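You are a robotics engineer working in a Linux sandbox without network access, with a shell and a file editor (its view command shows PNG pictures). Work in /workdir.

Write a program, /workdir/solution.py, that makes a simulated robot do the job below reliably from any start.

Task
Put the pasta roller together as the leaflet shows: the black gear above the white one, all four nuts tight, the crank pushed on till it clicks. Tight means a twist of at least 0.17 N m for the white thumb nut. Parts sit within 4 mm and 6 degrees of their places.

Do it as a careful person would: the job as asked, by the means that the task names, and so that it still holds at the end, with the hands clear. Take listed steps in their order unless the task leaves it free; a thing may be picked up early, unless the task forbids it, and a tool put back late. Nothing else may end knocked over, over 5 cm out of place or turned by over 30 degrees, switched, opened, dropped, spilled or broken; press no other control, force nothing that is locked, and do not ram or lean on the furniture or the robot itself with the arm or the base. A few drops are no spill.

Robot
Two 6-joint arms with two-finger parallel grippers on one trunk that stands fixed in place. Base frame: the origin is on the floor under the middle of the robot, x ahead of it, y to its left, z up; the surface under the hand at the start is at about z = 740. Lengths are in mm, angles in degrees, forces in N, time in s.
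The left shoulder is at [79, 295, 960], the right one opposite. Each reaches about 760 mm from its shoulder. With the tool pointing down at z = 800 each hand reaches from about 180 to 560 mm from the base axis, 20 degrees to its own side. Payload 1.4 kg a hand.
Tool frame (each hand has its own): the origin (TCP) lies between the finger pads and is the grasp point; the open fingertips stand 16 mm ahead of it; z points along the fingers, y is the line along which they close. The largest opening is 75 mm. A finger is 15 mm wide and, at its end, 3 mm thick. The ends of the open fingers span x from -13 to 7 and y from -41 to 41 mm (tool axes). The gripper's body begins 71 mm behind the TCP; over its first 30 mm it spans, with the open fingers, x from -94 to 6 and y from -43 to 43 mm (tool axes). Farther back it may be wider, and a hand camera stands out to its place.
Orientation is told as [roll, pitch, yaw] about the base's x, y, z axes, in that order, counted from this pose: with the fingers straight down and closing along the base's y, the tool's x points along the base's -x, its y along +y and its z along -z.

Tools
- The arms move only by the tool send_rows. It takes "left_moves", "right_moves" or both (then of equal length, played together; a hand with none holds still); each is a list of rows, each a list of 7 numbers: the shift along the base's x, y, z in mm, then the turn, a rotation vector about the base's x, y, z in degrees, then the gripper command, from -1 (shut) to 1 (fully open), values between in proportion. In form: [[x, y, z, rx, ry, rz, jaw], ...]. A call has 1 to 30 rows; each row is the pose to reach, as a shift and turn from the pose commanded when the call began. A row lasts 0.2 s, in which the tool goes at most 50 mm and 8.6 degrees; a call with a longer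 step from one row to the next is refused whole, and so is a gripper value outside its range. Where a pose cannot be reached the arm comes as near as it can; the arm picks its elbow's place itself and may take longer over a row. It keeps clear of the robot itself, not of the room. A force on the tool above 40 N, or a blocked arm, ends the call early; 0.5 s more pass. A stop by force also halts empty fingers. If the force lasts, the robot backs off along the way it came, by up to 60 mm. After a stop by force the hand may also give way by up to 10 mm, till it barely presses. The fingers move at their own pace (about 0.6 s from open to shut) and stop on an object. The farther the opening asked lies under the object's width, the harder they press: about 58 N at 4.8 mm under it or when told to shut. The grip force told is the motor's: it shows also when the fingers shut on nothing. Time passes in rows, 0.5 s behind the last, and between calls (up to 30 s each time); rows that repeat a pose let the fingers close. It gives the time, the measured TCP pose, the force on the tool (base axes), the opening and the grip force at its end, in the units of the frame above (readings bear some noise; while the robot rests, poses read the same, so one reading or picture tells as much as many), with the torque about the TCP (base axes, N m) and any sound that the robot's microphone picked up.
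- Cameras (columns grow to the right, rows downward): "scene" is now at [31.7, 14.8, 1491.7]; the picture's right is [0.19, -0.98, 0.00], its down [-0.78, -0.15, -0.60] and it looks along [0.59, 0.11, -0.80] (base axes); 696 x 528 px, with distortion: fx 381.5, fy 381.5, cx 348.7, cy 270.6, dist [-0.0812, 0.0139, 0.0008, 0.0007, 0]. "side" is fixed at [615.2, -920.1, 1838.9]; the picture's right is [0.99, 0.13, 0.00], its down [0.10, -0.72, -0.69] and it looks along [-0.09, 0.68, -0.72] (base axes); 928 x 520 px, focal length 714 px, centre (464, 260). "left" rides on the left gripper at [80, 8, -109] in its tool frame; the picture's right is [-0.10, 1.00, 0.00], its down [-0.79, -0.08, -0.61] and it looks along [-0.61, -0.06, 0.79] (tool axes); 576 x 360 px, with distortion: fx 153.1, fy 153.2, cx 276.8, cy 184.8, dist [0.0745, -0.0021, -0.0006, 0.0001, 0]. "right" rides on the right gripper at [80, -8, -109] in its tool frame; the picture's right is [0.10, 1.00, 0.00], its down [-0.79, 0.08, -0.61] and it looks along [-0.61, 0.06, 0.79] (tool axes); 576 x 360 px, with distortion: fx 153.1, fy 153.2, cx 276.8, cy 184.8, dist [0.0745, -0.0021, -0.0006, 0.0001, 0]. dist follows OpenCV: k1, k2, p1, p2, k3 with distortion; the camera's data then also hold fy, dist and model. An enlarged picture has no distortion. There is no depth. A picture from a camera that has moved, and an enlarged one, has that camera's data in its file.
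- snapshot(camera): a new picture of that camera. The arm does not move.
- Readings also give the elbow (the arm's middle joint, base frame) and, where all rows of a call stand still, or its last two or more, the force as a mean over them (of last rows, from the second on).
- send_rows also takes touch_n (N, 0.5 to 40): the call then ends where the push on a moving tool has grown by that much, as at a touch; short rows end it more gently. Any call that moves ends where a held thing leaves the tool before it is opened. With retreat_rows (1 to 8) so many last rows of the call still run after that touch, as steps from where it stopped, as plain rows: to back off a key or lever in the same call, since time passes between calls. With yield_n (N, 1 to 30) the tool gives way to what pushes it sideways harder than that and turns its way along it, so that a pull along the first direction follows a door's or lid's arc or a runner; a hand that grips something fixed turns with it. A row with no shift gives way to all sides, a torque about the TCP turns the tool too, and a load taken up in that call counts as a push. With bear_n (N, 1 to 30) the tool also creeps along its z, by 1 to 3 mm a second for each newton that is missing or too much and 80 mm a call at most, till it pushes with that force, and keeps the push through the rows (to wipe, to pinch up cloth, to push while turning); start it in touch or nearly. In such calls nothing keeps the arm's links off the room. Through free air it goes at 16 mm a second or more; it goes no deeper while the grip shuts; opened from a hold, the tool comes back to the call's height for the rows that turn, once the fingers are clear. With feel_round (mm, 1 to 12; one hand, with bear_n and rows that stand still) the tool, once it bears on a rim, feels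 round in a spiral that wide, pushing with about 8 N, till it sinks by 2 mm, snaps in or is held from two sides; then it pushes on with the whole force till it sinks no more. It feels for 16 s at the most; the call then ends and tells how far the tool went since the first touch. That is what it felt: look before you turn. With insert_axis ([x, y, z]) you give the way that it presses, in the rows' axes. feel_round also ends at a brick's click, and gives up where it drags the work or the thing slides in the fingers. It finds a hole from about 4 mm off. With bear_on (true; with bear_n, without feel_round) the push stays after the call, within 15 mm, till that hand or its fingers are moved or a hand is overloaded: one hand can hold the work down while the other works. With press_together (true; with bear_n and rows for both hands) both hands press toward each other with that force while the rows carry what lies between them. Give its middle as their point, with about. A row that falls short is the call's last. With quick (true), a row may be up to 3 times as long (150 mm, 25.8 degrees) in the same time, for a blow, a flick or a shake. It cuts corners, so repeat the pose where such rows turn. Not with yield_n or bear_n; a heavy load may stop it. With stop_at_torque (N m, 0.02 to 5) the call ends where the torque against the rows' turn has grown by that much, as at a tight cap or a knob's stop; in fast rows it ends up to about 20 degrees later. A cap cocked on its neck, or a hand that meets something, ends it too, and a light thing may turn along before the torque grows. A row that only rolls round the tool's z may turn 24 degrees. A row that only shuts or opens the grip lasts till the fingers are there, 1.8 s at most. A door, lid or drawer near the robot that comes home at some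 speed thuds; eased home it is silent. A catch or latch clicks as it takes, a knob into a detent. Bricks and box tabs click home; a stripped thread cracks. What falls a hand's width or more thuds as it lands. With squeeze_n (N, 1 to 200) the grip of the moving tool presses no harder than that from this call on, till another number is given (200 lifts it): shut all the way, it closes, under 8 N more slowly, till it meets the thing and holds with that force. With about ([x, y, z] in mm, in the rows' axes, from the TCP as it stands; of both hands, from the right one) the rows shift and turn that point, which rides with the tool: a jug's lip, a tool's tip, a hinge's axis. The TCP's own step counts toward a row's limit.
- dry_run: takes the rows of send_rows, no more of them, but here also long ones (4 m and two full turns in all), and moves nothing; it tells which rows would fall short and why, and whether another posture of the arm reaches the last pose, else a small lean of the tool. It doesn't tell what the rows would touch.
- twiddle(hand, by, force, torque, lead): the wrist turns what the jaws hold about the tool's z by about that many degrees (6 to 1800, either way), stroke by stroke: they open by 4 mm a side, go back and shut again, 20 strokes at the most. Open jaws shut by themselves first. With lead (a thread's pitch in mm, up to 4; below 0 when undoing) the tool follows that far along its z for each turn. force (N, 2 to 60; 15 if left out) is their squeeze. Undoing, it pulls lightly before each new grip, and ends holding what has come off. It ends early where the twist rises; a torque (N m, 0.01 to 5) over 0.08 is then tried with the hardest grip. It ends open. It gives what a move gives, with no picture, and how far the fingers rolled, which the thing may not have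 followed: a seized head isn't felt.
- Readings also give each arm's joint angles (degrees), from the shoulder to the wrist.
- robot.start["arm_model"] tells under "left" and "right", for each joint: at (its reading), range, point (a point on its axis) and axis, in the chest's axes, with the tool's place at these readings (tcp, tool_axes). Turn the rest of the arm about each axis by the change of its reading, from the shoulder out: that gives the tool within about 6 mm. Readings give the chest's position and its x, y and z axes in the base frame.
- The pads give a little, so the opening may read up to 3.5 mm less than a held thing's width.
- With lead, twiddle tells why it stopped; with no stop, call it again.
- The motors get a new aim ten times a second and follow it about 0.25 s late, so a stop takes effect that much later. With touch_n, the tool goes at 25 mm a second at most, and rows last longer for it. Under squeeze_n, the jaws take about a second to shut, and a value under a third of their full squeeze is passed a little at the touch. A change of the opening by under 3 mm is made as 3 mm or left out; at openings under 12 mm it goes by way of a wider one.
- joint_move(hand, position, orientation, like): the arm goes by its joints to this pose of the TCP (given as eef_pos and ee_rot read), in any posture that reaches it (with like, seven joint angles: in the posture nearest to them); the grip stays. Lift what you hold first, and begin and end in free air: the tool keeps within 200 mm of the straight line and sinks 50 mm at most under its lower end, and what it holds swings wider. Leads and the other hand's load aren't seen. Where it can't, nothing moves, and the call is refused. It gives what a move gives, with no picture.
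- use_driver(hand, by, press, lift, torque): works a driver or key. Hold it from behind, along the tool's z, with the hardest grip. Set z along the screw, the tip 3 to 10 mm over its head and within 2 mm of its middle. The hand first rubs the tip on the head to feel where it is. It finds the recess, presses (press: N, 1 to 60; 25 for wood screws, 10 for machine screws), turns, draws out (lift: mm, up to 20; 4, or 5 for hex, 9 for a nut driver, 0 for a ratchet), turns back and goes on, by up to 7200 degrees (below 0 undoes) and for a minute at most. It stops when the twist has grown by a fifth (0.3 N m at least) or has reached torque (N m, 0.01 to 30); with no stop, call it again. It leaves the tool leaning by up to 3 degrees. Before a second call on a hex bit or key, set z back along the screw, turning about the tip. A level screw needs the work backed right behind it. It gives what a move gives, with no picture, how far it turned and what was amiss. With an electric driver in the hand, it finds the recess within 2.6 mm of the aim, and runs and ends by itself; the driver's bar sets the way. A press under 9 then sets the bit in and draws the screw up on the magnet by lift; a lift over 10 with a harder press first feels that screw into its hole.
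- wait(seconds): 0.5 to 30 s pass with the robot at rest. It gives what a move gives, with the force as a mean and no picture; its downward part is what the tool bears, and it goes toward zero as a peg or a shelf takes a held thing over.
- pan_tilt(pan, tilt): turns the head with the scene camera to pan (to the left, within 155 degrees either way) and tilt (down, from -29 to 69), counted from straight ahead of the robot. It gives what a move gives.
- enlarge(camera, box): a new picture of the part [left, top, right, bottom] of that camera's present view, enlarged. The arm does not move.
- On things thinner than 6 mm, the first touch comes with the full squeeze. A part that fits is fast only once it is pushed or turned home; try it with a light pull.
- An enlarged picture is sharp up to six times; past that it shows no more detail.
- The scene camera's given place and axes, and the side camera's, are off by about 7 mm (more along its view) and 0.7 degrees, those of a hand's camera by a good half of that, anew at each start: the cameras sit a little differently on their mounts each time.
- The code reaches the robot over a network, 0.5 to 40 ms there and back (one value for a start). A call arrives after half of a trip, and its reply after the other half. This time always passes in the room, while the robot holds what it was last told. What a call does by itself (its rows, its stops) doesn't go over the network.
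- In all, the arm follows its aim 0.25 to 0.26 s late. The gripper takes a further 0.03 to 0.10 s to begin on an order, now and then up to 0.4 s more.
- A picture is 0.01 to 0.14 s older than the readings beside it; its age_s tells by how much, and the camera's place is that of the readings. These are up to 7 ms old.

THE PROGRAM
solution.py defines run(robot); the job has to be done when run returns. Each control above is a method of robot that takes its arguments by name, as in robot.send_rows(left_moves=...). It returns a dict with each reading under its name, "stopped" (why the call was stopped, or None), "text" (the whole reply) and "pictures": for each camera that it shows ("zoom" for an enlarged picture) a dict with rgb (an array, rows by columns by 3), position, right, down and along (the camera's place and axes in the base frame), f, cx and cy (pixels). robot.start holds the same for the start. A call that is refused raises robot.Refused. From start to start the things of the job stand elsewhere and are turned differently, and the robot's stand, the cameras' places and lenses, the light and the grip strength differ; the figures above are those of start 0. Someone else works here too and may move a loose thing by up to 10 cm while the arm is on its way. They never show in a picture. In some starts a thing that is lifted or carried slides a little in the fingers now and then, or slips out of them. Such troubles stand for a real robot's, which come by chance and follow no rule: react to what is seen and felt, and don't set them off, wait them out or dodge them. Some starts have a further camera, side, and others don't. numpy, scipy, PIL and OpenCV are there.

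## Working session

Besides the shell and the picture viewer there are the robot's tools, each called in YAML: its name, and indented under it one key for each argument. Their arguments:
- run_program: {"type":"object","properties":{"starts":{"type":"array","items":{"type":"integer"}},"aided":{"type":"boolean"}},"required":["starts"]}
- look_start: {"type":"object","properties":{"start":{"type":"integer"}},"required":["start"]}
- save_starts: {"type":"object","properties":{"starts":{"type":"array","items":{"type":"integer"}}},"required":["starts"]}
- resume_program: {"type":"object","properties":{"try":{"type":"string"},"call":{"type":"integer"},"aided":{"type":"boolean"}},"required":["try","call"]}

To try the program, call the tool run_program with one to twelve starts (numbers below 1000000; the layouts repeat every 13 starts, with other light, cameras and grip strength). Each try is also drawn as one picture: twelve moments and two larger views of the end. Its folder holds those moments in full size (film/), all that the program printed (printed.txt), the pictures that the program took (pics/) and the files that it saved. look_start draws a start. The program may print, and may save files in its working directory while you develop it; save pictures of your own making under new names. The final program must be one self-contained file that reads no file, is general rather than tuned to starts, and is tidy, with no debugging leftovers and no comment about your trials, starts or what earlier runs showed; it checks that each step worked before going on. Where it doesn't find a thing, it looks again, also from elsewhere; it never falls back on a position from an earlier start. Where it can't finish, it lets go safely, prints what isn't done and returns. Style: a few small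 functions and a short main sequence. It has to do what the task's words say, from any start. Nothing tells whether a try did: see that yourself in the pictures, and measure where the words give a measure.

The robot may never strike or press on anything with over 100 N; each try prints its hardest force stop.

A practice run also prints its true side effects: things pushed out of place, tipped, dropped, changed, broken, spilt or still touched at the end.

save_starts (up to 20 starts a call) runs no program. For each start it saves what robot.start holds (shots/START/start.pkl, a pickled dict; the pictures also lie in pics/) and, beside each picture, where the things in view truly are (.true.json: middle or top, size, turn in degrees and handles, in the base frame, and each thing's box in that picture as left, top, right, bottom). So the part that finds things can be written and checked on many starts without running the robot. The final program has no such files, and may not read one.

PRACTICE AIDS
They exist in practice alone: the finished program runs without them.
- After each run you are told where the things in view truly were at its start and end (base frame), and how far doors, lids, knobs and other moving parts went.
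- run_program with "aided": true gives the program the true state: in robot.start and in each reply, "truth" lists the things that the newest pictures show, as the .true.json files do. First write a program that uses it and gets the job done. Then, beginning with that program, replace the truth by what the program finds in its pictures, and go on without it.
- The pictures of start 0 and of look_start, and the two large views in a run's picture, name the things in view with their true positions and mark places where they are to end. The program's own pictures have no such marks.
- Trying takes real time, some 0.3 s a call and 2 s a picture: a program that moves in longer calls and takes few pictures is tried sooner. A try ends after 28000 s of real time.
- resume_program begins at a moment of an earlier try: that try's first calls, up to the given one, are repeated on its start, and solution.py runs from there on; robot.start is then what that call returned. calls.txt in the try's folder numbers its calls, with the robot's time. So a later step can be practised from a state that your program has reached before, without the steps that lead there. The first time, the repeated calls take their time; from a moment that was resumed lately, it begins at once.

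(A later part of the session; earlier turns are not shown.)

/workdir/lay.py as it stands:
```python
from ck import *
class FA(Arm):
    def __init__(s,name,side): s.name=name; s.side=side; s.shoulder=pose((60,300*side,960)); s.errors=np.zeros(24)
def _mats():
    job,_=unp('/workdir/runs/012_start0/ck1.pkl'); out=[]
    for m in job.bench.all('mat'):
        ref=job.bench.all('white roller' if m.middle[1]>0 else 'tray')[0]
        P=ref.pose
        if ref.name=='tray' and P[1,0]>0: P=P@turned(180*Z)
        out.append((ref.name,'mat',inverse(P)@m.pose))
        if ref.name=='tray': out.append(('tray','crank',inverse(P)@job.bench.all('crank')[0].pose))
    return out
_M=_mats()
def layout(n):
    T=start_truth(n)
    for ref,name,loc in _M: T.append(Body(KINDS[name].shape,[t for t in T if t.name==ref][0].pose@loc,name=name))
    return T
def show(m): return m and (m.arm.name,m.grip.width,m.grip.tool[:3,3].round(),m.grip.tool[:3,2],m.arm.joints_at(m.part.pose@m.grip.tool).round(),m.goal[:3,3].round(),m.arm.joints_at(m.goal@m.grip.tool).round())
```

```bash
cd /workdir && wc -l src/*.py mock.py build.py && cat mock.py && cat build.py && cat src/zdev.py
```

```text
  125 src/a_kin.py
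  142 src/b_shape.py
  131 src/c_parts.py
  246 src/d_vision.py
  124 src/e_bench.py
  197 src/f_arm.py
  119 src/g_plan.py
  362 src/h_job.py
  123 src/zdev.py
   43 mock.py
    6 build.py
 1618 total
"""python mock.py LAYOUT [fail-rate]: runs the tidy program against an ideal robot, without vision."""
from lay import *
import dev,random,copy
n=int(sys.argv[1]); rate=float(sys.argv[2]) if len(sys.argv)>2 else 0; random.seed(n)
class R:
    class Refused(Exception): pass
    def __init__(s):
        s.start=pickle.load(open(f'shots/{n}/start.pkl','rb')); s.T={h:rd(s.start,h) for h in ('left','right')}; s.w={'left':75,'right':75}; s.t=0; s.n=0; s.k=0; s.pics=0
    def r(s,dt,stopped=None,text='',m=0):
        s.t+=dt; s.n+=1; d=dict(stopped=stopped,text=text,pictures={'scene':s.start['pictures']['scene'],'zoom':s.start['pictures']['left']})
        for h,T in s.T.items():
            d.update({h+'_eef_pos':T[:3,3].tolist(),h+'_ee_rot':Rotation.from_matrix(T[:3,:3]@DOWN).as_euler('xyz',degrees=True).tolist(),h+'_grip_width':s.w[h],h+'_moment':[0,0,m],h+'_contact_force':[0,0,0]})
        return d
    def send_rows(s,**k):
        h='left' if 'left_moves' in k else 'right'; rows=np.array(k[h+'_moves']); assert len(rows)<=30 and abs(rows[:,6]).max()<=1
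        P=[pose()]+[pose(r[:3],turn(r[3:6])) for r in rows]; f=3 if k.get('quick') else 1
        for a,b in zip(P,P[1:]): d=difference(a,b); assert length(d[:3])<=50*f and length(d[3:])<=8.6*f,d
        s.T[h]=pose(s.T[h][:3,3]+rows[-1,:3],P[-1][:3,:3]@s.T[h][:3,:3]); w=(rows[-1,6]+1)*37.5
        s.w[h]=w if w>0.01 else s.want
        s.k+='stop_at_torque' in k
        if 'stop_at_torque' in k and s.k%11==0: return s.r(3,'torque')
        return s.r(.2*len(rows)+.5,'random' if random.random()<rate else None,'heard: snap\n' if random.random()<.3 else '',0.5*(len(rows)==2))
    def wait(s,seconds): return s.r(seconds)
    def joint_move(s,**k): return s.r(.7)
    def pan_tilt(s,**k): return s.r(1)
    def snapshot(s,**k): return s.r(0)
    def enlarge(s,**k): s.pics+=1; return s.r(0)
r=R()
def init(s,views,seen,loose,others=()):
    assert all(isinstance(v,View) for v in views); s.loose=list(loose); s.priors=[b.local for b in loose]; s.hessian=block_diag(*[np.linalg.inv(x) for x in loose.values()])+np.eye(6*len(loose)); s.outlines=[]
Fit.__init__=init; Fit.seek=lambda s,*a:s; Fit.refine=lambda s,*a:s; Fit.score=lambda s,*a:0.1 if random.random()<rate else .9
Bench.survey=lambda s:s.things.extend(layout(n))
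Bench.review=lambda s,*a:None
_t=Job.take
def take(s,m): r.want=m.grip.width; _t(s,m)
Job.take=take
_i=Setback.__init__
Setback.__init__=lambda s,*a:(print('  SB',*a) if a[0]!='torque' else 0) or None
if hasattr(dev,'run'): dev.run(r)
else:
    job=Job(r)
    for k,st in enumerate(steps(job)): t=time.time(); st(); print(k,r.n,'%.0fs cpu %.0f;'%(r.t,time.time()-t),end=' ')
print('calls',r.n,'pics',r.pics,'time %.0f'%r.t)
import sys,glob,os
src=''.join(open(f).read() for f in sorted(glob.glob('/workdir/src/[a-y]_*.py')))
if len(sys.argv)>1:
    src+='\n_CONFIG=%r\n'%sys.argv[1]+open('/workdir/src/zdev.py').read()
    if os.path.exists('/workdir/src/zexp.py'): src+=open('/workdir/src/zexp.py').read()
compile(src,'s','exec'); open('/workdir/solution.py','w').write(src); print(src.count('\n'),'lines')


# ================================================================ dev harness
import pickle as _pk, json as _js, os as _os, time as _tm, traceback as _tb, re as _re
np.set_printoptions(precision=2, suppress=True, linewidth=220)
_F = open('log.txt', 'w'); _S = dict(calls=0, t=0, n=0, truth=None)
_os.makedirs('v', exist_ok=True)
def log(*a): print('%d %.0fs' % (_S['calls'], _S['t']), *a, file=_F, flush=True)
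class _Robot:
    def __init__(s, r): s._r = r; s.start = r.start; s.Refused = r.Refused
    def __getattr__(s, n):
        f = getattr(s._r, n)
        def g(**k):
            try: r = f(**k)
            except s._r.Refused as e:
                log('REFUSED', n, str(e)[:300]); raise
            _S['calls'] += 1; _S['t'] = r.get('time_s', _S['t'])
            if r.get('truth'): _S['truth'] = r['truth']
            extra = [l for l in r['text'].split('\n') if l.strip() and not _re.match(r'(left|right)(_| joints allow)|time_s|chest|head pan|stops so far', l)]
            if extra and n not in ('enlarge', 'snapshot'): log('TEXT', n, ' | '.join(extra)[:400])
            return r
        return g
_SH = [k.shape for k in KINDS.values()] + FINGERS + [PALM, MOTOR, CAMERA_MOUNT] + [b.shape for b in FURNITURE]
class _P(_pk.Pickler):
    def persistent_id(s, o):
        if isinstance(o, _Robot): return 'robot'
        if isinstance(o, Shape) and o in _SH: return _SH.index(o)
        if isinstance(o, type) and globals().get(o.__name__) is o and o.__name__ in ('Job', 'Arm', 'Bench', 'Body', 'View', 'Grip', 'Move', 'Shape', 'Berth', 'Seat'): return o.__name__
def _load(path, robot):
    class U(_pk.Unpickler):
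        def persistent_load(s, i): return robot if i == 'robot' else _SH[i] if isinstance(i, int) else globals()[i]
    return U(open(path, 'rb')).load()
def _wrap(cls, name):
    def deco(f):
        old = getattr(cls, name) if cls else globals()[name]
        new = lambda *a, **k: f(old, *a, **k)
        setattr(cls, name, new) if cls else globals().__setitem__(name, new)
    return deco
def _draw(fit):
    v = fit.views[0]
    if not hasattr(v, '_im'):
        _S['n'] += 1; v._n = _S['calls']; v._im = v.image.astype(np.uint8)
    for o in fit.outlines:
        for p, k in zip(o.pixels(), o.match(1.0)[1]):
            cv2.circle(v._im, tuple(np.round(p * 16).astype(int)), 6, (0, 255, 0) if k > 0.4 else (255, 0, 255), -1, cv2.LINE_AA, 4)
    cv2.imwrite('v/%d.jpg' % v._n, v._im[..., ::-1])
@_wrap(Fit, 'seek')
def _(old, s, *a):
    cam = s.views[0].camera.name
    if cam != 'scene' and _CFG.get('fits'):
        _P(open('v/%d_%s.pkl' % (_S['calls'], s.seen[0].name.split(' ')[-1]), 'wb')).dump((s.views, s.seen, s.others, s.loose, s.stiffness))
    t = _tm.process_time(); r = old(s, *a)
    if cam != 'scene':
        _draw(s); log('  fit', cam, s.seen[0].name, 'f%.0f score %.2f/%.2f' % (s.views[0].f, s.score(s.seen[0]), s.score()), *[difference(p, b.local) for p, b in zip(s.priors, s.loose)], 'cpu %.1f' % (_tm.process_time() - t))
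    return r
@_wrap(Arm, 'play')
def _(old, s, stops, *a, **k):
    q0 = s.q; r = old(s, stops, *a, **k); T = s.tool_at(stops[-1])
    log('  go', s.name[0], len(stops), T[:3, 3].round(0), 'err', (s.tool.pose - T)[:3, 3].round(1), 'dq', s.q - stops[-1], 'sd', s.sides.round(0), 'w', s.width, 'F', np.round(s.reply[s.name + '_contact_force']), 'M', s.reply[s.name + '_moment'][2])
    _MOV.append((s.name, q0, np.array(stops), s.q, s.sides, s.aim, s.held and s.held.name, k.get('push', a[0] if a else None), s.read, np.r_[s.reply[s.name + '_contact_force'], s.reply[s.name + '_moment']]))
    return r
@_wrap(Arm, 'twist')
def _(old, s, *a):
    r = old(s, *a)
    if r: log('TWIST', r)
    return r
@_wrap(Bench, 'candidate')
def _(old, s, *a):
    r = old(s, *a); r[1].sc = r[0]; return r
def park(job):
    for a in job.arms: a.travel(a.rest, job.things)
    job.robot.wait(seconds=2); job.bench.view(job.frame.middle, 180)
@_wrap(Arm, 'grip')
def _(old, s, w, **k):
    old(s, w, **k); log('  grip', s.name[0], round(w, 1), s.width, s.reply[s.name + '_finger_force'])
@_wrap(Job, 'take')
def _(old, s, m):
    part = m.part
    log(' plan', part.name, part.middle.round(0), m and (m.arm.name, m.grip.width, m.grip.tool[:3, 3], m.grip.tool[:3, 2], 'q', m.arm.joints_at(part.pose @ m.grip.tool).round(), 'to', m.goal[:3, 3].round(0), m.arm.joints_at(m.goal @ m.grip.tool).round()), 'cost %.0f' % m.cost, 'cpu %.0f' % _tm.process_time())
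    old(s, m)
@_wrap(Bench, 'find')
def _(old, s, name, *a, **k):
    r = old(s, name, *a, **k); log(' found', name, *[np.r_[b.middle, turn_of(b.pose), 100 * b.sc].round(0) for b in r]); return r
@_wrap(Setback, '__init__')
def _(old, s, *a):
    log('SETBACK', *a); Exception.__init__(s, *a)
_MOV = []
def run(robot):
    global _CFG
    _CFG = _js.loads(_CONFIG); robot = _Robot(robot); first = 0
    start = _re.search(r'start(\d+)', _os.getcwd()).group(1)
    if 'from' in _CFG:
        run_no, first = _CFG['from'].get(start) if isinstance(_CFG['from'], dict) else _CFG['from']
        job, _S['calls'] = _load('/workdir/runs/%03d_start%s/ck%d.pkl' % (run_no, start, first), robot)
    else:
        job = Job(robot)
    try:
        for k in _CFG.get('steps', {}).get(start) or range(first, min(len(steps(job)), _CFG.get('to', 99))):
            log('STEP', k)
            try:
                globals()[k](job) if isinstance(k, str) else steps(job)[k]()
            except Setback:
                if not _CFG.get('skip'): raise
                for a in job.arms: job.clear_hand(a)
            if not isinstance(k, str):
                _P(open('ck%d.pkl' % (k + 1), 'wb')).dump((job, _S['calls'])); log('CK', k + 1)
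    except Exception:
        log(_tb.format_exc()); print(_tb.format_exc()[-300:])
    finally:
        _pk.dump(_MOV, open('mov.pkl', 'wb'))
@_wrap(Job, 'insert')
def _(old, s, b):
    _S['b'] = b; old(s, b)
def _gap(s, w='GAP'):
    b = _S.get('b')
    if b and (s is None or s.held is b.part):
        log('    ' + w, b.gap() + (w != 'GAP') * b.seat.depth * Z, turn_of(b.part.pose @ inverse(b.goal.pose)) @ b.outward(np.eye(3)))
@_wrap(Arm, 'play')
def _(old, s, *a, **k):
    old(s, *a, **k); _gap(s)
@_wrap(Job, 'look')
def _(old, s, arm, *a, **k):
    r = old(s, arm, *a, **k); _gap(arm); return r
```

```bash
cd /workdir && cat src/f_arm.py
```

```text
# ---------------------------------------------------------------- an arm

STIFFNESS = np.radians([80e3, 80e3, 80e3, 10e3, 10e3, 10e3])  # of the joints, in N mm for a degree
TRAIL = np.array([0.22, 0.12, 0.15, 0.3, 0.35, 0.4])  # how far friction holds each joint back
LOADED = np.array([0, 2.5, 2.5, 0.3, 0.3, 0])  # and how much more under the arm's weight, as N at the tool
PLAY = np.array([0.13, 0.03, 0.03, 0, 0, 0])
# How far off the readings may be: at the joints, at the shoulder, at the tool, and at the tool in one posture alone
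MISREADINGS = np.repeat([4, 15, 1.3, 3, 0.4, 1.2, 0.25], [6, 3, 3, 3, 3, 3, 3])


class Arm:
    """Keeps track of where a hand truly is, and takes it to true poses in spite of its soft joints."""

    def __init__(self, robot, name, side):
        self.robot, self.name, self.side, self.shoulder = robot, name, side, pose((60, 300 * side, 960))
        self.rest = np.array([45 * side, -2, 100, 82, 0, 0.0])
        self.errors, self.doubt = np.zeros(24), np.diag(MISREADINGS ** 2)
        self.friction, self.sides, self.jaw = np.ones(6), np.zeros(6), 75
        self.tool, self.held, self.heard = Body(None, pose()), None, ""
        self.aim = self.read = self.reading(robot.start)
        self.note(robot.start)
        picture = robot.start["pictures"][name]
        self.mount = inverse(self.shoulder @ chain(self.read)[0]) @ camera_pose(picture)
        self.whole = View(picture, Body(None, self.mount, self.tool, name))

    def reading(self, reply):
        axes = Rotation.from_euler("xyz", reply[self.name + "_ee_rot"], degrees=True).as_matrix() @ DOWN
        return joints_for(inverse(self.shoulder) @ pose(reply[self.name + "_eef_pos"], axes))

    def note(self, reply):
        self.reply, self.width = reply, reply[self.name + "_grip_width"]
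        self.note_joints(self.reading(reply))

    def note_joints(self, read):
        kept = np.repeat([1, np.exp(-np.abs(read - self.read).sum() / 100 - 0.005)], [18, 6])
        self.errors, self.doubt = self.errors * kept, self.doubt * np.outer(kept, kept) + np.diag(MISREADINGS ** 2 * (1 - kept ** 2))
        self.read, self.q = read, read - PLAY * self.sides
        self.tool.local = self.tool_at(self.q)

    def see(self, points):
        """An enlarged view from the hand, once the arm has stopped swaying."""
        self.note(self.robot.wait(seconds=0.5))
        return self.whole.enlarged(self.robot, points, 35)

    def tool_at(self, q, change=0):
        joints, shoulder, tool, here = (self.errors + change).reshape(4, 6)
        return nudged(nudged(nudged(self.shoulder, shoulder) @ chain(q + joints)[0], tool), here)

    def joints_at(self, tools):
        joints, shoulder, tool, here = self.errors.reshape(4, 6)
        return joints_for(inverse(nudged(self.shoulder, shoulder)) @ tools @ inverse(nudged(nudged(pose(), tool), here))) - joints

    def locate(self, view, seen, loose):
        """Corrects the hand's pose by a view of things, if the first of them shows well."""
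        expected = self.tool.pose
        slopes = np.array([difference(expected, self.tool_at(self.q, 0.1 * change)) / 0.1 for change in np.eye(24)]).T
        spread = slopes @ self.doubt @ slopes.T
        fit = Fit([view], seen, {self.tool: spread, **loose}, [b for b in self.bodies() if b.shape is not CAMERA_MOUNT]).seek()
        if fit.score(seen[0]) < 0.4:
            fit.restore(fit.priors)
            raise Setback(f"the {seen[0].name} does not show where it was")
        gain = self.doubt @ slopes.T @ np.linalg.inv(spread)
        self.errors = self.errors + gain @ difference(expected, self.tool.pose)
        self.doubt = self.doubt - gain @ (spread - np.linalg.inv(fit.hessian)[:6, :6]) @ gain.T
        self.errors[18:] += difference(self.tool_at(self.q), self.tool.pose)

    def measure_hold(self, view, others):
        """Finds how the held part sits between the fingers, also if it has slid."""
        part, begin, results = self.held, self.held.local, []
        for spreads, handicap in (([1, 0.5, 2, 1.2, 3, 1], 0), ([5, 0.5, 6, 1.2, 10, 1], 0.08)):
            part.local = begin
            fit = Fit([view], [part], {part: leeway(spreads, part, self.tool.pose)}, others + self.bodies()[:3]).seek()
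            results.append((fit.score() - handicap, part.local))
        score, part.local = max(results, key=lambda result: result[0])
        if score < 0.35:
            part.local = begin
            raise Setback(f"the {part.name} does not show in the hand")

    def bodies(self, tool=None):
        """The hand and what it holds, as they are or would be at this pose."""
        carrier = self.tool if tool is None else Body(None, tool)
        return hand_bodies(carrier, self.width) + ([Body(self.held.shape, self.held.local, carrier)] if self.held else [])

    def send(self, aims, **options):
        """Commands these joint angles, one for a row."""
        for first in range(0, len(aims), 30):
            begin, *stops = [chain(aim)[0] for aim in [self.aim, *aims[first:first + 30]]]
            rows = [np.r_[at[:3, 3] - begin[:3, 3], turn_of(at @ inverse(begin)), self.jaw / 37.5 - 1].tolist() for at in stops]
            self.note(self.robot.send_rows(**{self.name + "_moves": rows}, **options))
            self.heard += self.reply["text"].partition("heard:")[2].partition("\n")[0]
            self.aim, stopped = aims[first + len(rows) - 1], self.reply["stopped"]
            if stopped:
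                self.aim = self.read
                raise Setback(stopped)
            if "out of reach" in self.reply["text"]:
                self.take_up()
                raise Setback("a pose was out of reach")

    def take_up(self):
        """Makes the pose that is read the commanded one."""
        with suppress(self.robot.Refused):
            reply = self.robot.joint_move(hand=self.name, position=self.reply[self.name + "_eef_pos"],
                                          orientation=self.reply[self.name + "_ee_rot"])
            self.aim = self.read
            self.note(reply)

    def strain(self, q, force):
        """By how much the joints give way under a force at the tool."""
        tool, points, axes = chain(q + self.errors[:6])
        return np.cross(axes, tool[:3, 3] - points) @ force / STIFFNESS

    def play(self, stops, push=0 * Z, **options):
        """Goes through these joint angles, one for a row, and pushes on what it meets with this force."""
        aims, limit = [self.aim], 145 if options.get("quick") else 48
        pushes = np.broadcast_to(push + (KINDS[self.held.name].weight if self.held else 0) * Z, (len(stops), 3))
        for before, q, force in zip([self.q, *stops], stops, pushes):
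            self.sides = np.clip(self.sides + (q - before) / 0.1, -1, 1)
            trail = self.friction * (TRAIL + LOADED * np.abs(self.strain(q, Z)))
            aim = np.clip(q + (trail + PLAY) * self.sides + self.strain(q, force), *JOINT_RANGE)
            aims += list(np.linspace(aims[-1], aim, int(stride(chain(aims[-1])[0], chain(aim)[0]) / limit) + 2)[1:])
        self.send(aims[1:], **options)
        if not (self.held or push.any() or options) and len(stops) > 3:
            steady = (stops[-1] - stops[-4]) * self.sides > 1
            self.friction = np.clip(self.friction + 0.25 * steady * np.clip((stops[-1] - self.q) * self.sides / trail, -0.6, 0.6), 0.5, 2)

    def follow(self, *legs, pace=42, ease=2.5, **options):
        """Goes along lists of joint angles, at a pace in mm for a row, easing in and out of each over so many rows."""
        stops = [self.q]
        for leg in legs:
            way = np.clip([stops[-1], *leg], *JOINT_RANGE)
            tools = [chain(q)[0] for q in way]
            gone = np.cumsum([0] + [max(stride(a, b), 5 * swing, 1e-6) for a, b, swing in zip(tools, tools[1:], np.abs(np.diff(way, axis=0)).max(1))])
            count = int(gone[-1] / pace + min(ease, gone[-1] / 2, np.sqrt(gone[-1])) + 1)
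            speeds = np.minimum(np.minimum(np.arange(count) + 1, np.arange(count)[::-1] + 0.6), ease)
            stops += list(np.transpose([np.interp(np.cumsum(speeds) / speeds.sum() * gone[-1], gone, angles) for angles in way.T]))
        self.play(stops[1:], **options)

    def glide(self, *tools, **options):
        """Goes straight from pose to pose."""
        self.follow(*[self.joints_at(np.array(between(a, b, 10))) for a, b in zip([self.tool.pose, *tools], tools)], **options)

    def descend(self, over, tool):
        """Comes down on a pose, and again with a better aim if the hand stops beside it."""
        aim = tool
        for _ in range(3):
            self.glide(over, aim, pace=20)
            miss = (tool - self.tool.pose)[:3, 3]
            if length(miss @ tool[:3, :3] / [3, 3, 1.8]) < 1:
                return
            aim = pose(0.8 * np.clip(miss, -4, 4)) @ aim
            over = pose(12 * unit((over - tool)[:3, 3])) @ aim

    def travel(self, goal, things):
        """Goes to these joint angles, over whatever is in the way."""
        obstacles = FURNITURE + [thing for thing in things if thing is not self.held]
        for level in range(TABLE_Z + 30, TABLE_Z + 300, 20):
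            up, over = (raised(q, level - self.tool_at(q)[2, 3]) for q in (self.q, goal))
            way = np.linspace(up, over, int(np.abs(over - up).sum() / 6) + 2)
            if all(clearance(self.bodies(self.tool_at(q)), obstacles) > 14 for q in way):
                break
        self.follow(np.linspace(self.q, up, 4), way, np.linspace(over, goal, 4), pace=60 if self.held else 80, ease=4.5, quick=True)

    def grip(self, width, **options):
        self.jaw = min(width, 75)
        self.send([self.aim], **options)

    def twist(self, stroke):
        """Grips a nut, turns it along these poses and lets go; tells how hard it resisted, in N m."""
        way, resistance = self.joints_at(stroke), 0
        self.follow(way[np.abs(way[:, 5] - self.q[5]).argmin()::-1], pace=135, quick=True)
        self.grip(0, squeeze_n=45)
        if not 19 < self.width < 27:
            raise Setback("the fingers missed the nut")
        with suppress(Setback):
            self.follow(way[1:], pace=135, quick=True, push=-2 * Z, stop_at_torque=0.25)
        if self.reply["stopped"] or self.reply[self.name + "_moment"][2] > 0.2:
            self.grip(0)
            with suppress(Setback):
                self.send([self.read - np.eye(6)[5] * 4] * 2)
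            resistance = self.reply[self.name + "_moment"][2]
            self.relax()
        self.grip(35)
        return resistance

    def relax(self):
        """Stops pushing."""
        count = int(stride(chain(self.aim)[0], chain(self.read)[0]) / 22) + 1
        self.send([self.read + (self.aim - self.read) * (k / count) ** 2 for k in reversed(range(count))])

    def prepare(self):
        """Goes out of the head's view, and learns from the fingers' outlines where the hand's camera sits."""
        self.take_up()
        self.travel(self.rest, [])
        view = self.see(apply(self.tool.pose, [(-10, -55, -35), (-10, 55, -35), (0, 0, 10)]))
        Fit([view], self.bodies()[:2], {view.camera: leeway([3.5, 3.5, 4.5, 0.35, 0.35, 0.35])}).seek()
```

```bash
cd /workdir && cat src/h_job.py
```

```text
# ---------------------------------------------------------------- handling parts

WORK_PLACE = pose((335, 85, TABLE_Z), turn(-90 * Z))  # where both hands reach all over the frame
TRIES = 3
TIGHT = 0.32  # N m as the wrist reads them: the twist that the nuts need, and the wrist's own friction on top
THREAD = 6  # how far a nut goes down from where its thread takes
FEET = 110  # how far the frame's feet are from its middle
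# In the frame's axes: a part's place, for how many mm before it the fit is close, after how many of them the part has
# surely entered, and the axes whose z leads out of it
Seat = namedtuple("Seat", "name place depth sunk axes", defaults=[2.5, np.eye(3)])
SEATS = [Seat("tray", (0, 0, 13.6), 4.3),
         *[Seat("feed table", (0, y, 13.6), 8.5) for y in (60, -60)],
         *[Seat("block", (x, 0, 46.1), 69) for x in (-80, 80)], Seat("white roller", (0, 0, 73.1), 22),
         *[Seat("block", (x, 0, 80.1), 35) for x in (-80, 80)], Seat("black roller", (0, 0, 107.1), 22),
         *[Seat("bridge", (x, 0, 115), 22) for x in (-80, 80)],
         *[Seat("nut", (x, y, 131), 6) for x in (-80, 80) for y in (25, -25)],
         Seat("crank", (94.5, 0, 107.1), 15, 6, turn(90 * Y))]


class Berth:
    """A part on its way into a seat. Offsets are in the seat's axes, counted from its mouth."""

    def __init__(self, frame, seat, move):
        self.frame, self.seat, self.part, self.arm = frame, seat, move.part, move.arm
        self.trim, self.lean, self.drag = 0 * Z, 0 * Z, 1.0
        self.goal = Body(None, inverse(frame.pose) @ move.goal, frame)

    def outward(self, offset):
        return self.frame.pose[:3, :3] @ self.seat.axes @ offset

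    def gap(self):
        return (self.part.pose - self.goal.pose)[:3, 3] @ self.outward(np.eye(3)) - self.seat.depth * Z

    def part_at(self, offset):
        at = self.goal.pose
        return pose(at[:3, 3] + self.outward(offset + self.seat.depth * Z), turn(self.outward(self.lean)) @ at[:3, :3])

    def tool_at(self, offset):
        return self.part_at(offset + self.trim) @ inverse(self.part.local)

    def go(self, *offsets, pace, push=0 * Z):
        self.arm.glide(*map(self.tool_at, offsets), pace=pace, push=self.outward(push))

    def hover(self, offset):
        """Brings the part before the seat, and learns by how much the arm has to aim beside it."""
        for _ in range(3):
            self.go(offset + 5 * Z, offset, pace=6)
            miss = (offset - self.gap()) * (X + Y)
            self.trim = np.clip(self.trim + 0.6 * miss, -4, 4)
            if length(miss) < 1.8:
                return

    def slide_in(self, attempt):
        """Sets the part on the rim of its seat and slides it across; tells whether it has dropped in."""
        if self.gap()[2] > 3 or length(self.gap()[:2]) > 3.5:
            self.hover(5 * Z)
            self.go(-3 * Z, pace=4)
        for sweep in range(5):
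            aside, height = self.gap() * (X + Y), self.gap()[2]
            if height < -self.seat.sunk or sweep == 4 or length(aside) > 6:
                return height < -self.seat.sunk and length(aside) < 3.5
            across = unit(0.2 * attempt * spokes(Z, 4)[sweep] - aside)
            self.go(aside + (length(aside) + 1.5) * across - 2 * Z, pace=1.5, push=self.drag * across - 4 * Z)
            self.drag = np.clip(self.drag + 0.15 * (1.5 - self.gap() @ across), 0, 5)

    def toe_in(self, attempt):
        """Sets a flat part on the rim of its seat, dips a corner in, slides that into the seat's corner and levels
        the part; tells whether it has dropped in."""
        corner = (X + Y) * SIGNS[attempt % 2]
        self.go(7 * Z - 5 * corner, pace=6)
        self.go(-3 * Z - 5 * corner, pace=4, push=-2 * Z)
        rim, self.lean = self.gap()[2], np.cross(Z, corner) * [4, 2.5, 0]
        self.go(-3 * Z - 5 * corner, pace=8, push=-2 * Z)
        self.go(-3 * Z + 3 * corner, pace=2.5, push=2.5 * corner - 2 * Z)
        self.lean = 0 * Z
        self.go(-7 * Z + 2 * corner, pace=8, push=1.5 * corner - 2 * Z)
        dropped = rim - self.gap()[2] > self.seat.depth - 1.1
        if dropped:
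            self.part.local = inverse(self.arm.tool.pose) @ self.goal.pose
        return dropped

    def press(self, rocking):
        """Pushes the part down its seat, rocking it with so many N."""
        home = -self.seat.depth * Z
        if rocking:
            pushes = [self.outward(rocking * (0.6 * spoke - Z)) for spoke in spokes(Z, 12)]
            self.arm.play(self.arm.joints_at(np.array([self.tool_at(home + 2 * spoke) for spoke in spokes(Z, 12)])), np.array(pushes))
        self.go(home, pace=12, push=-4 * Z)

    def is_home(self):
        """Whether the part is so far in that it will settle in its place."""
        return self.gap()[2] + self.seat.depth < 1.5 + self.seat.depth / 9 and length(self.gap()[:2]) < 3.5

    def snap_on(self):
        """Pushes the part on, harder and harder, till it is heard to click."""
        arm = self.arm
        for force in (10, 14, 17, 20, 23):
            if "snap" in arm.heard:
                break
            with suppress(Setback):
                arm.play([arm.joints_at(self.tool_at(self.gap() * Z - 2 * Z))] * 2, self.outward(-force * Z))
        if "snap" not in arm.heard:
            raise Setback(f"the {self.part.name} does not click")


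def post_gaps(at):
    """The ways that the frame's two near posts still have to go."""
    posts = [middle for middle, _, _ in KINDS["frame"].pinches]
    return (apply(WORK_PLACE, posts) - apply(at, posts)) * (X + Y)


def towed(frame, post, mats):
    """The poses that the frame takes by itself while one post is drawn, till it is there or something is in the way."""
    way = [frame.pose]
    while len(way) < 80:
        at, gaps = way[-1], post_gaps(way[-1])
        pull, lever = gaps[post] - 0.3 * gaps[1 - post], at[:3, :3] @ KINDS["frame"].pinches[post][0]
        spin = np.degrees(np.cross(lever, 3 * unit(pull))[2] / FEET ** 2)
        after = Body(frame.shape, pose(at[:3, 3] + 3 * unit(pull), turn(spin * Z) @ at[:3, :3]))
        if length(pull) < 3 or turn_of(at @ inverse(WORK_PLACE))[2] * np.sign(spin) > 30 \
                or clearance([after], mats) < min(clearance([frame], mats) - 1, 3):
            break
        way.append(after.pose)
    return way[1:]


def next_tow(arms, frame, things):
    """The move by one post that brings the frame nearest to the work place, and the frame's way."""
    mats = [thing for thing in things if thing.name == "mat"]
    ways = [towed(frame, post, mats) for post in (0, 1)]
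    tows = [(post, way[:count]) for post, way in enumerate(ways) for count in range(len(way), 2, -8)]
    for post, way in sorted(tows, key=lambda tow: np.square(post_gaps(tow[1][-1])).sum()):
        if move := best_move(arms, frame, grips(frame, [KINDS["frame"].pinches[post]]), way[-1:], things):
            return move, way
    raise Setback("no way to draw the frame nearer")


class Job:
    def __init__(self, robot):
        self.arms = [Arm(robot, "left", 1), Arm(robot, "right", -1)]
        for arm in self.arms:
            arm.prepare()
        self.bench = Bench(robot)
        self.robot, self.things = robot, self.bench.things
        self.frame = self.handled = self.origin = self.berth = None

    def get_bearings(self):
        """Finds the things, and lets each hand see its side of the bench."""
        self.bench.survey()
        self.frame, = self.bench.all("frame")
        if self.frame.pose[1, 0] > 0:
            self.frame.local = self.frame.local @ turned(180 * Z)
        for arm in self.arms[::-1]:
            self.use(arm)
            mat = min(self.bench.all("mat"), key=lambda thing: length(thing.middle - arm.shoulder[:3, 3]))
            x, y, _ = mat.middle - arm.shoulder[:3, 3]
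            for q in [(0, -5, 120, 45, 0, 0), (0, 45, 48, 75, 0, 85), (-28, 25, 85, 62, 0, 0)]:
                arm.travel(np.multiply(q, [arm.side, 1, 1, 1, 1, arm.side]) + np.eye(6)[0] * np.degrees(np.arctan2(y, x)), self.things)
                self.look(arm, mat)

    def look(self, arm, thing, points=None, slack=2):
        """Measures where the hand is beside a thing, and how a part sits in the hand."""
        view = arm.see(thing.vertices if points is None else points)
        near = [other for other in self.things if other not in (thing, arm.held) and length(other.middle - thing.middle) < 200]
        loose = {thing: lying(thing, slack, 50 * slack / length(thing.shape.half))}
        if slack > 2:
            Fit([view], [thing], loose, near + arm.bodies()[:3]).seek(6)
        arm.locate(view, [thing, *near], loose)
        return view

    def use(self, arm):
        """Takes the other hand out of the way."""
        for other in self.arms:
            if other is not arm and np.abs(other.q - other.rest).max() > 5:
                other.travel(other.rest, self.things)

    def take(self, move):
        """Shuts a hand on a part."""
        part, arm, grip = move[:3]
        self.handled = part
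        self.use(arm)
        hovers = (grip.tool @ pose(-back * Z) for back in range(25, 200, 5))
        hover = next(at for at in hovers if clearance(hand_bodies(Body(None, part.pose @ at), grip.width - 4), [part]) > 15)
        arm.jaw = opening(grip.width, True)
        arm.travel(arm.joints_at(part.pose @ hover), self.things)
        self.look(arm, part)
        arm.descend(part.pose @ hover @ pose(8 * Z), part.pose @ grip.tool)
        arm.grip(0)
        if not max(grip.width - 4.5, 1) < arm.width < grip.width + 5:
            raise Setback(f"the fingers missed the {part.name}")
        arm.held, self.origin = part, part.pose
        part.put_on(arm.tool)
        part.local[1, 3] += (inverse(grip.tool) - part.local)[1] @ grip.tool[:, 3]

    def let_go(self, arm):
        arm.relax()
        part, width, arm.held = arm.held, arm.width, None
        part.put_on(None)
        arm.jaw = opening(width + 1, False)
        arm.send([arm.read])
        aways = (arm.tool.pose @ pose(-back * Z) for back in range(15, 200, 5))
        arm.glide(next(at for at in aways if clearance(hand_bodies(Body(None, at), width - 4), [part]) > 8), pace=25)

    def fetch_frame(self, near_enough=18):
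        """Draws the frame to the work place, by one post after the other."""
        frame, pull = self.frame, 17
        for _ in range(10):
            if length(post_gaps(frame.pose)).max() < near_enough:
                return
            move, way = next_tow(self.arms, frame, self.things)
            self.take(move)
            arm, post = move.arm, inverse(frame.local)
            ahead = unit((way[-1] @ post - arm.tool.pose)[:3, 3])
            with suppress(Setback):
                arm.follow(arm.joints_at(np.array(way) @ post), pace=15, push=pull * ahead + 4 * Z)
            self.let_go(arm)
            frame.local = lain(frame, TABLE_Z)
            arm.take_up()
            self.look(arm, frame, slack=10)
            pull = np.clip(pull + ((way[-1] - frame.pose) @ post)[:3, 3] @ ahead / 12, 8, 19)
        raise Setback("the frame does not come nearer")

    def put(self, arm, goal):
        """Sets the held part down."""
        part = arm.held
        tool = goal @ inverse(part.local)
        arm.travel(arm.joints_at(pose(14 * Z) @ tool), self.things)
        arm.glide(pose(-1.5 * Z) @ tool, pace=5, push=-2 * Z)
        self.let_go(arm)
        part.local = lain(part, apply(goal, part.shape.vertices)[:, 2].min())
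        self.look(arm, part, slack=4)

    def rake(self, part):
        """Draws a part nearer with the fingertips."""
        arm = min(self.arms, key=lambda arm: length(part.middle - arm.shoulder[:3, 3]))
        self.handled = part
        self.use(arm)
        tool, outward = rake_pose(arm, part)
        arm.jaw = min(0.55 * np.ptp(part.vertices @ tool[:3, 1]), 75)
        arm.travel(arm.joints_at(pose(25 * Z - 10 * outward) @ tool), self.things)
        self.look(arm, part)
        tool, outward = rake_pose(arm, part)
        others, pull = [thing for thing in self.things if thing is not part and thing.name != "mat"], 0 * Z
        while length((part.middle + pull - arm.shoulder[:3, 3])[:2]) > 505 and length(pull) < 130 \
                and clearance([Body(part.shape, pose(pull - 5 * outward) @ part.pose)], others) > 15:
            pull = pull - 5 * outward
        arm.descend(pose(18 * Z) @ tool, tool)
        arm.glide(pose(pull - 12 * outward - 2 * Z) @ tool, pose(pull + 18 * Z) @ tool, pace=15)
        part.local = pose(pull) @ part.local
        self.look(arm, part, slack=10)

    def choose(self, seat):
        """The way to bring a loose part to its seat. A part that lies awkwardly is first put handy."""
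        goals = [self.frame.pose @ pose(seat.place) @ turned(twin) for twin in KINDS[seat.name].twins]
        entry = self.frame.pose[:3, :3] @ seat.axes @ (seat.depth * Z)
        for _ in range(3):
            parts = sorted((part for part in self.bench.all(seat.name) if not part.carrier), key=lambda part: part.middle[0])
            if not parts:
                raise Setback(f"no {seat.name} to be seen")
            if move := direct_move(self.arms, parts[0], goals, self.things, entry):
                return move
            if move := handier_move(self.arms, parts[0], goals, self.things, entry):
                self.take(move)
                self.put(move.arm, move.goal)
            else:
                self.rake(parts[0])
        raise Setback(f"no way to take the {seat.name}")

    def watch(self, berth):
        """Measures where the hand is before a seat, and where the part is as long as it shows well."""
        mouth = apply(berth.part_at(0 * Z), berth.part.shape.middle)
        view = self.look(berth.arm, self.frame, np.vstack([berth.part.vertices, mouth + 45 * spokes(Z, 8)]), 1)
        if berth.arm.held and berth.gap()[2] > -8 and berth.part.name != "tray":
            berth.arm.measure_hold(view, self.things)

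    def insert(self, berth):
        enter = berth.toe_in if berth.part.name == "tray" else berth.slide_in
        for attempt in range(6):
            self.watch(berth)
            if enter(attempt):
                for rocking in (0, 6):
                    berth.press(rocking)
                    if not berth.is_home():
                        self.watch(berth)
                    if berth.is_home():
                        return
            if berth.gap()[2] < -berth.seat.sunk:
                berth.go(berth.gap() * (X + Y) + 10 * Z, pace=12)
        raise Setback(f"the {berth.part.name} does not go in")

    def mount(self, seat):
        self.fetch_frame(40)
        move = self.choose(seat)
        berth = self.berth = Berth(self.frame, seat, move)
        self.take(move)
        if seat.name == "tray":  # the frame will hide it
            move.arm.glide(pose(20 * Z) @ move.arm.tool.pose, pace=12)
            move.arm.measure_hold(move.arm.see(move.part.vertices), self.things)
        berth.arm.travel(berth.arm.joints_at(berth.tool_at(14 * Z)), self.things)
        self.insert(berth)
        if seat.name == "crank":
            berth.snap_on()
        self.let_go(berth.arm)
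        berth.part.carrier, berth.part.local = self.frame, berth.goal.local

    def tighten(self, berth):
        """Screws a nut down, stroke by stroke, till it takes the twist."""
        arm, nut = berth.arm, berth.part
        circle = np.array([pose(berth.seat.place + 14.5 * Z, turn(-spin * Z) @ DOWN) @ pose(-X) for spin in range(0, 360, 10)])
        first = np.abs(arm.joints_at(self.frame.pose @ circle)[:, 5] - 109).argmin()
        stroke = np.roll(circle, -first, axis=0)[:22]
        self.use(arm)
        arm.jaw = 35
        arm.travel(arm.joints_at(self.frame.pose @ pose(32 * Z) @ stroke[0]), self.things)
        self.watch(berth)
        arm.descend(self.frame.pose @ pose(22 * Z) @ stroke[0], self.frame.pose @ stroke[0])
        if not any(arm.twist(self.frame.pose @ stroke) > TIGHT for _ in range(18)):
            raise Setback("the nut does not get tight")
        nut.local = pose(-THREAD * Z) @ berth.goal.local
        arm.glide(pose(25 * Z) @ arm.tool.pose, pace=25, squeeze_n=200)

    def assemble(self, seat):
        self.persist(self.mount, seat)
        if seat.name == "nut":
            self.persist(self.tighten, self.berth)

    def clear_hand(self, arm):
        """Puts back what a hand holds, and takes it out of the way."""
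        part = arm.held
        arm.note(self.robot.wait(seconds=0.5))
        arm.take_up()
        if part is self.frame:
            self.let_go(arm)
        elif part and arm.width > 1.5:
            if self.berth and self.berth.part is part and length(self.berth.gap()) < 30:
                self.berth.go(10 * Z, pace=12)
            self.put(arm, self.origin)
        elif part:
            arm.held = None
            part.put_on(None)
        elif arm.jaw == 0:
            arm.grip(arm.width + 10)
        arm.travel(arm.rest, self.things)

    def persist(self, step, *arguments):
        """Does a step; after a setback it clears the hands, looks over the bench and tries again."""
        for attempt in range(TRIES):
            try:
                if attempt:
                    for arm in self.arms:
                        self.clear_hand(arm)
                    self.bench.review(self.handled)
                return step(*arguments)
            except (Setback, self.robot.Refused):
                if attempt == TRIES - 1:
                    raise


def steps(job):
    return [job.get_bearings, partial(job.persist, job.fetch_frame), *[partial(job.assemble, seat) for seat in SEATS]]
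```

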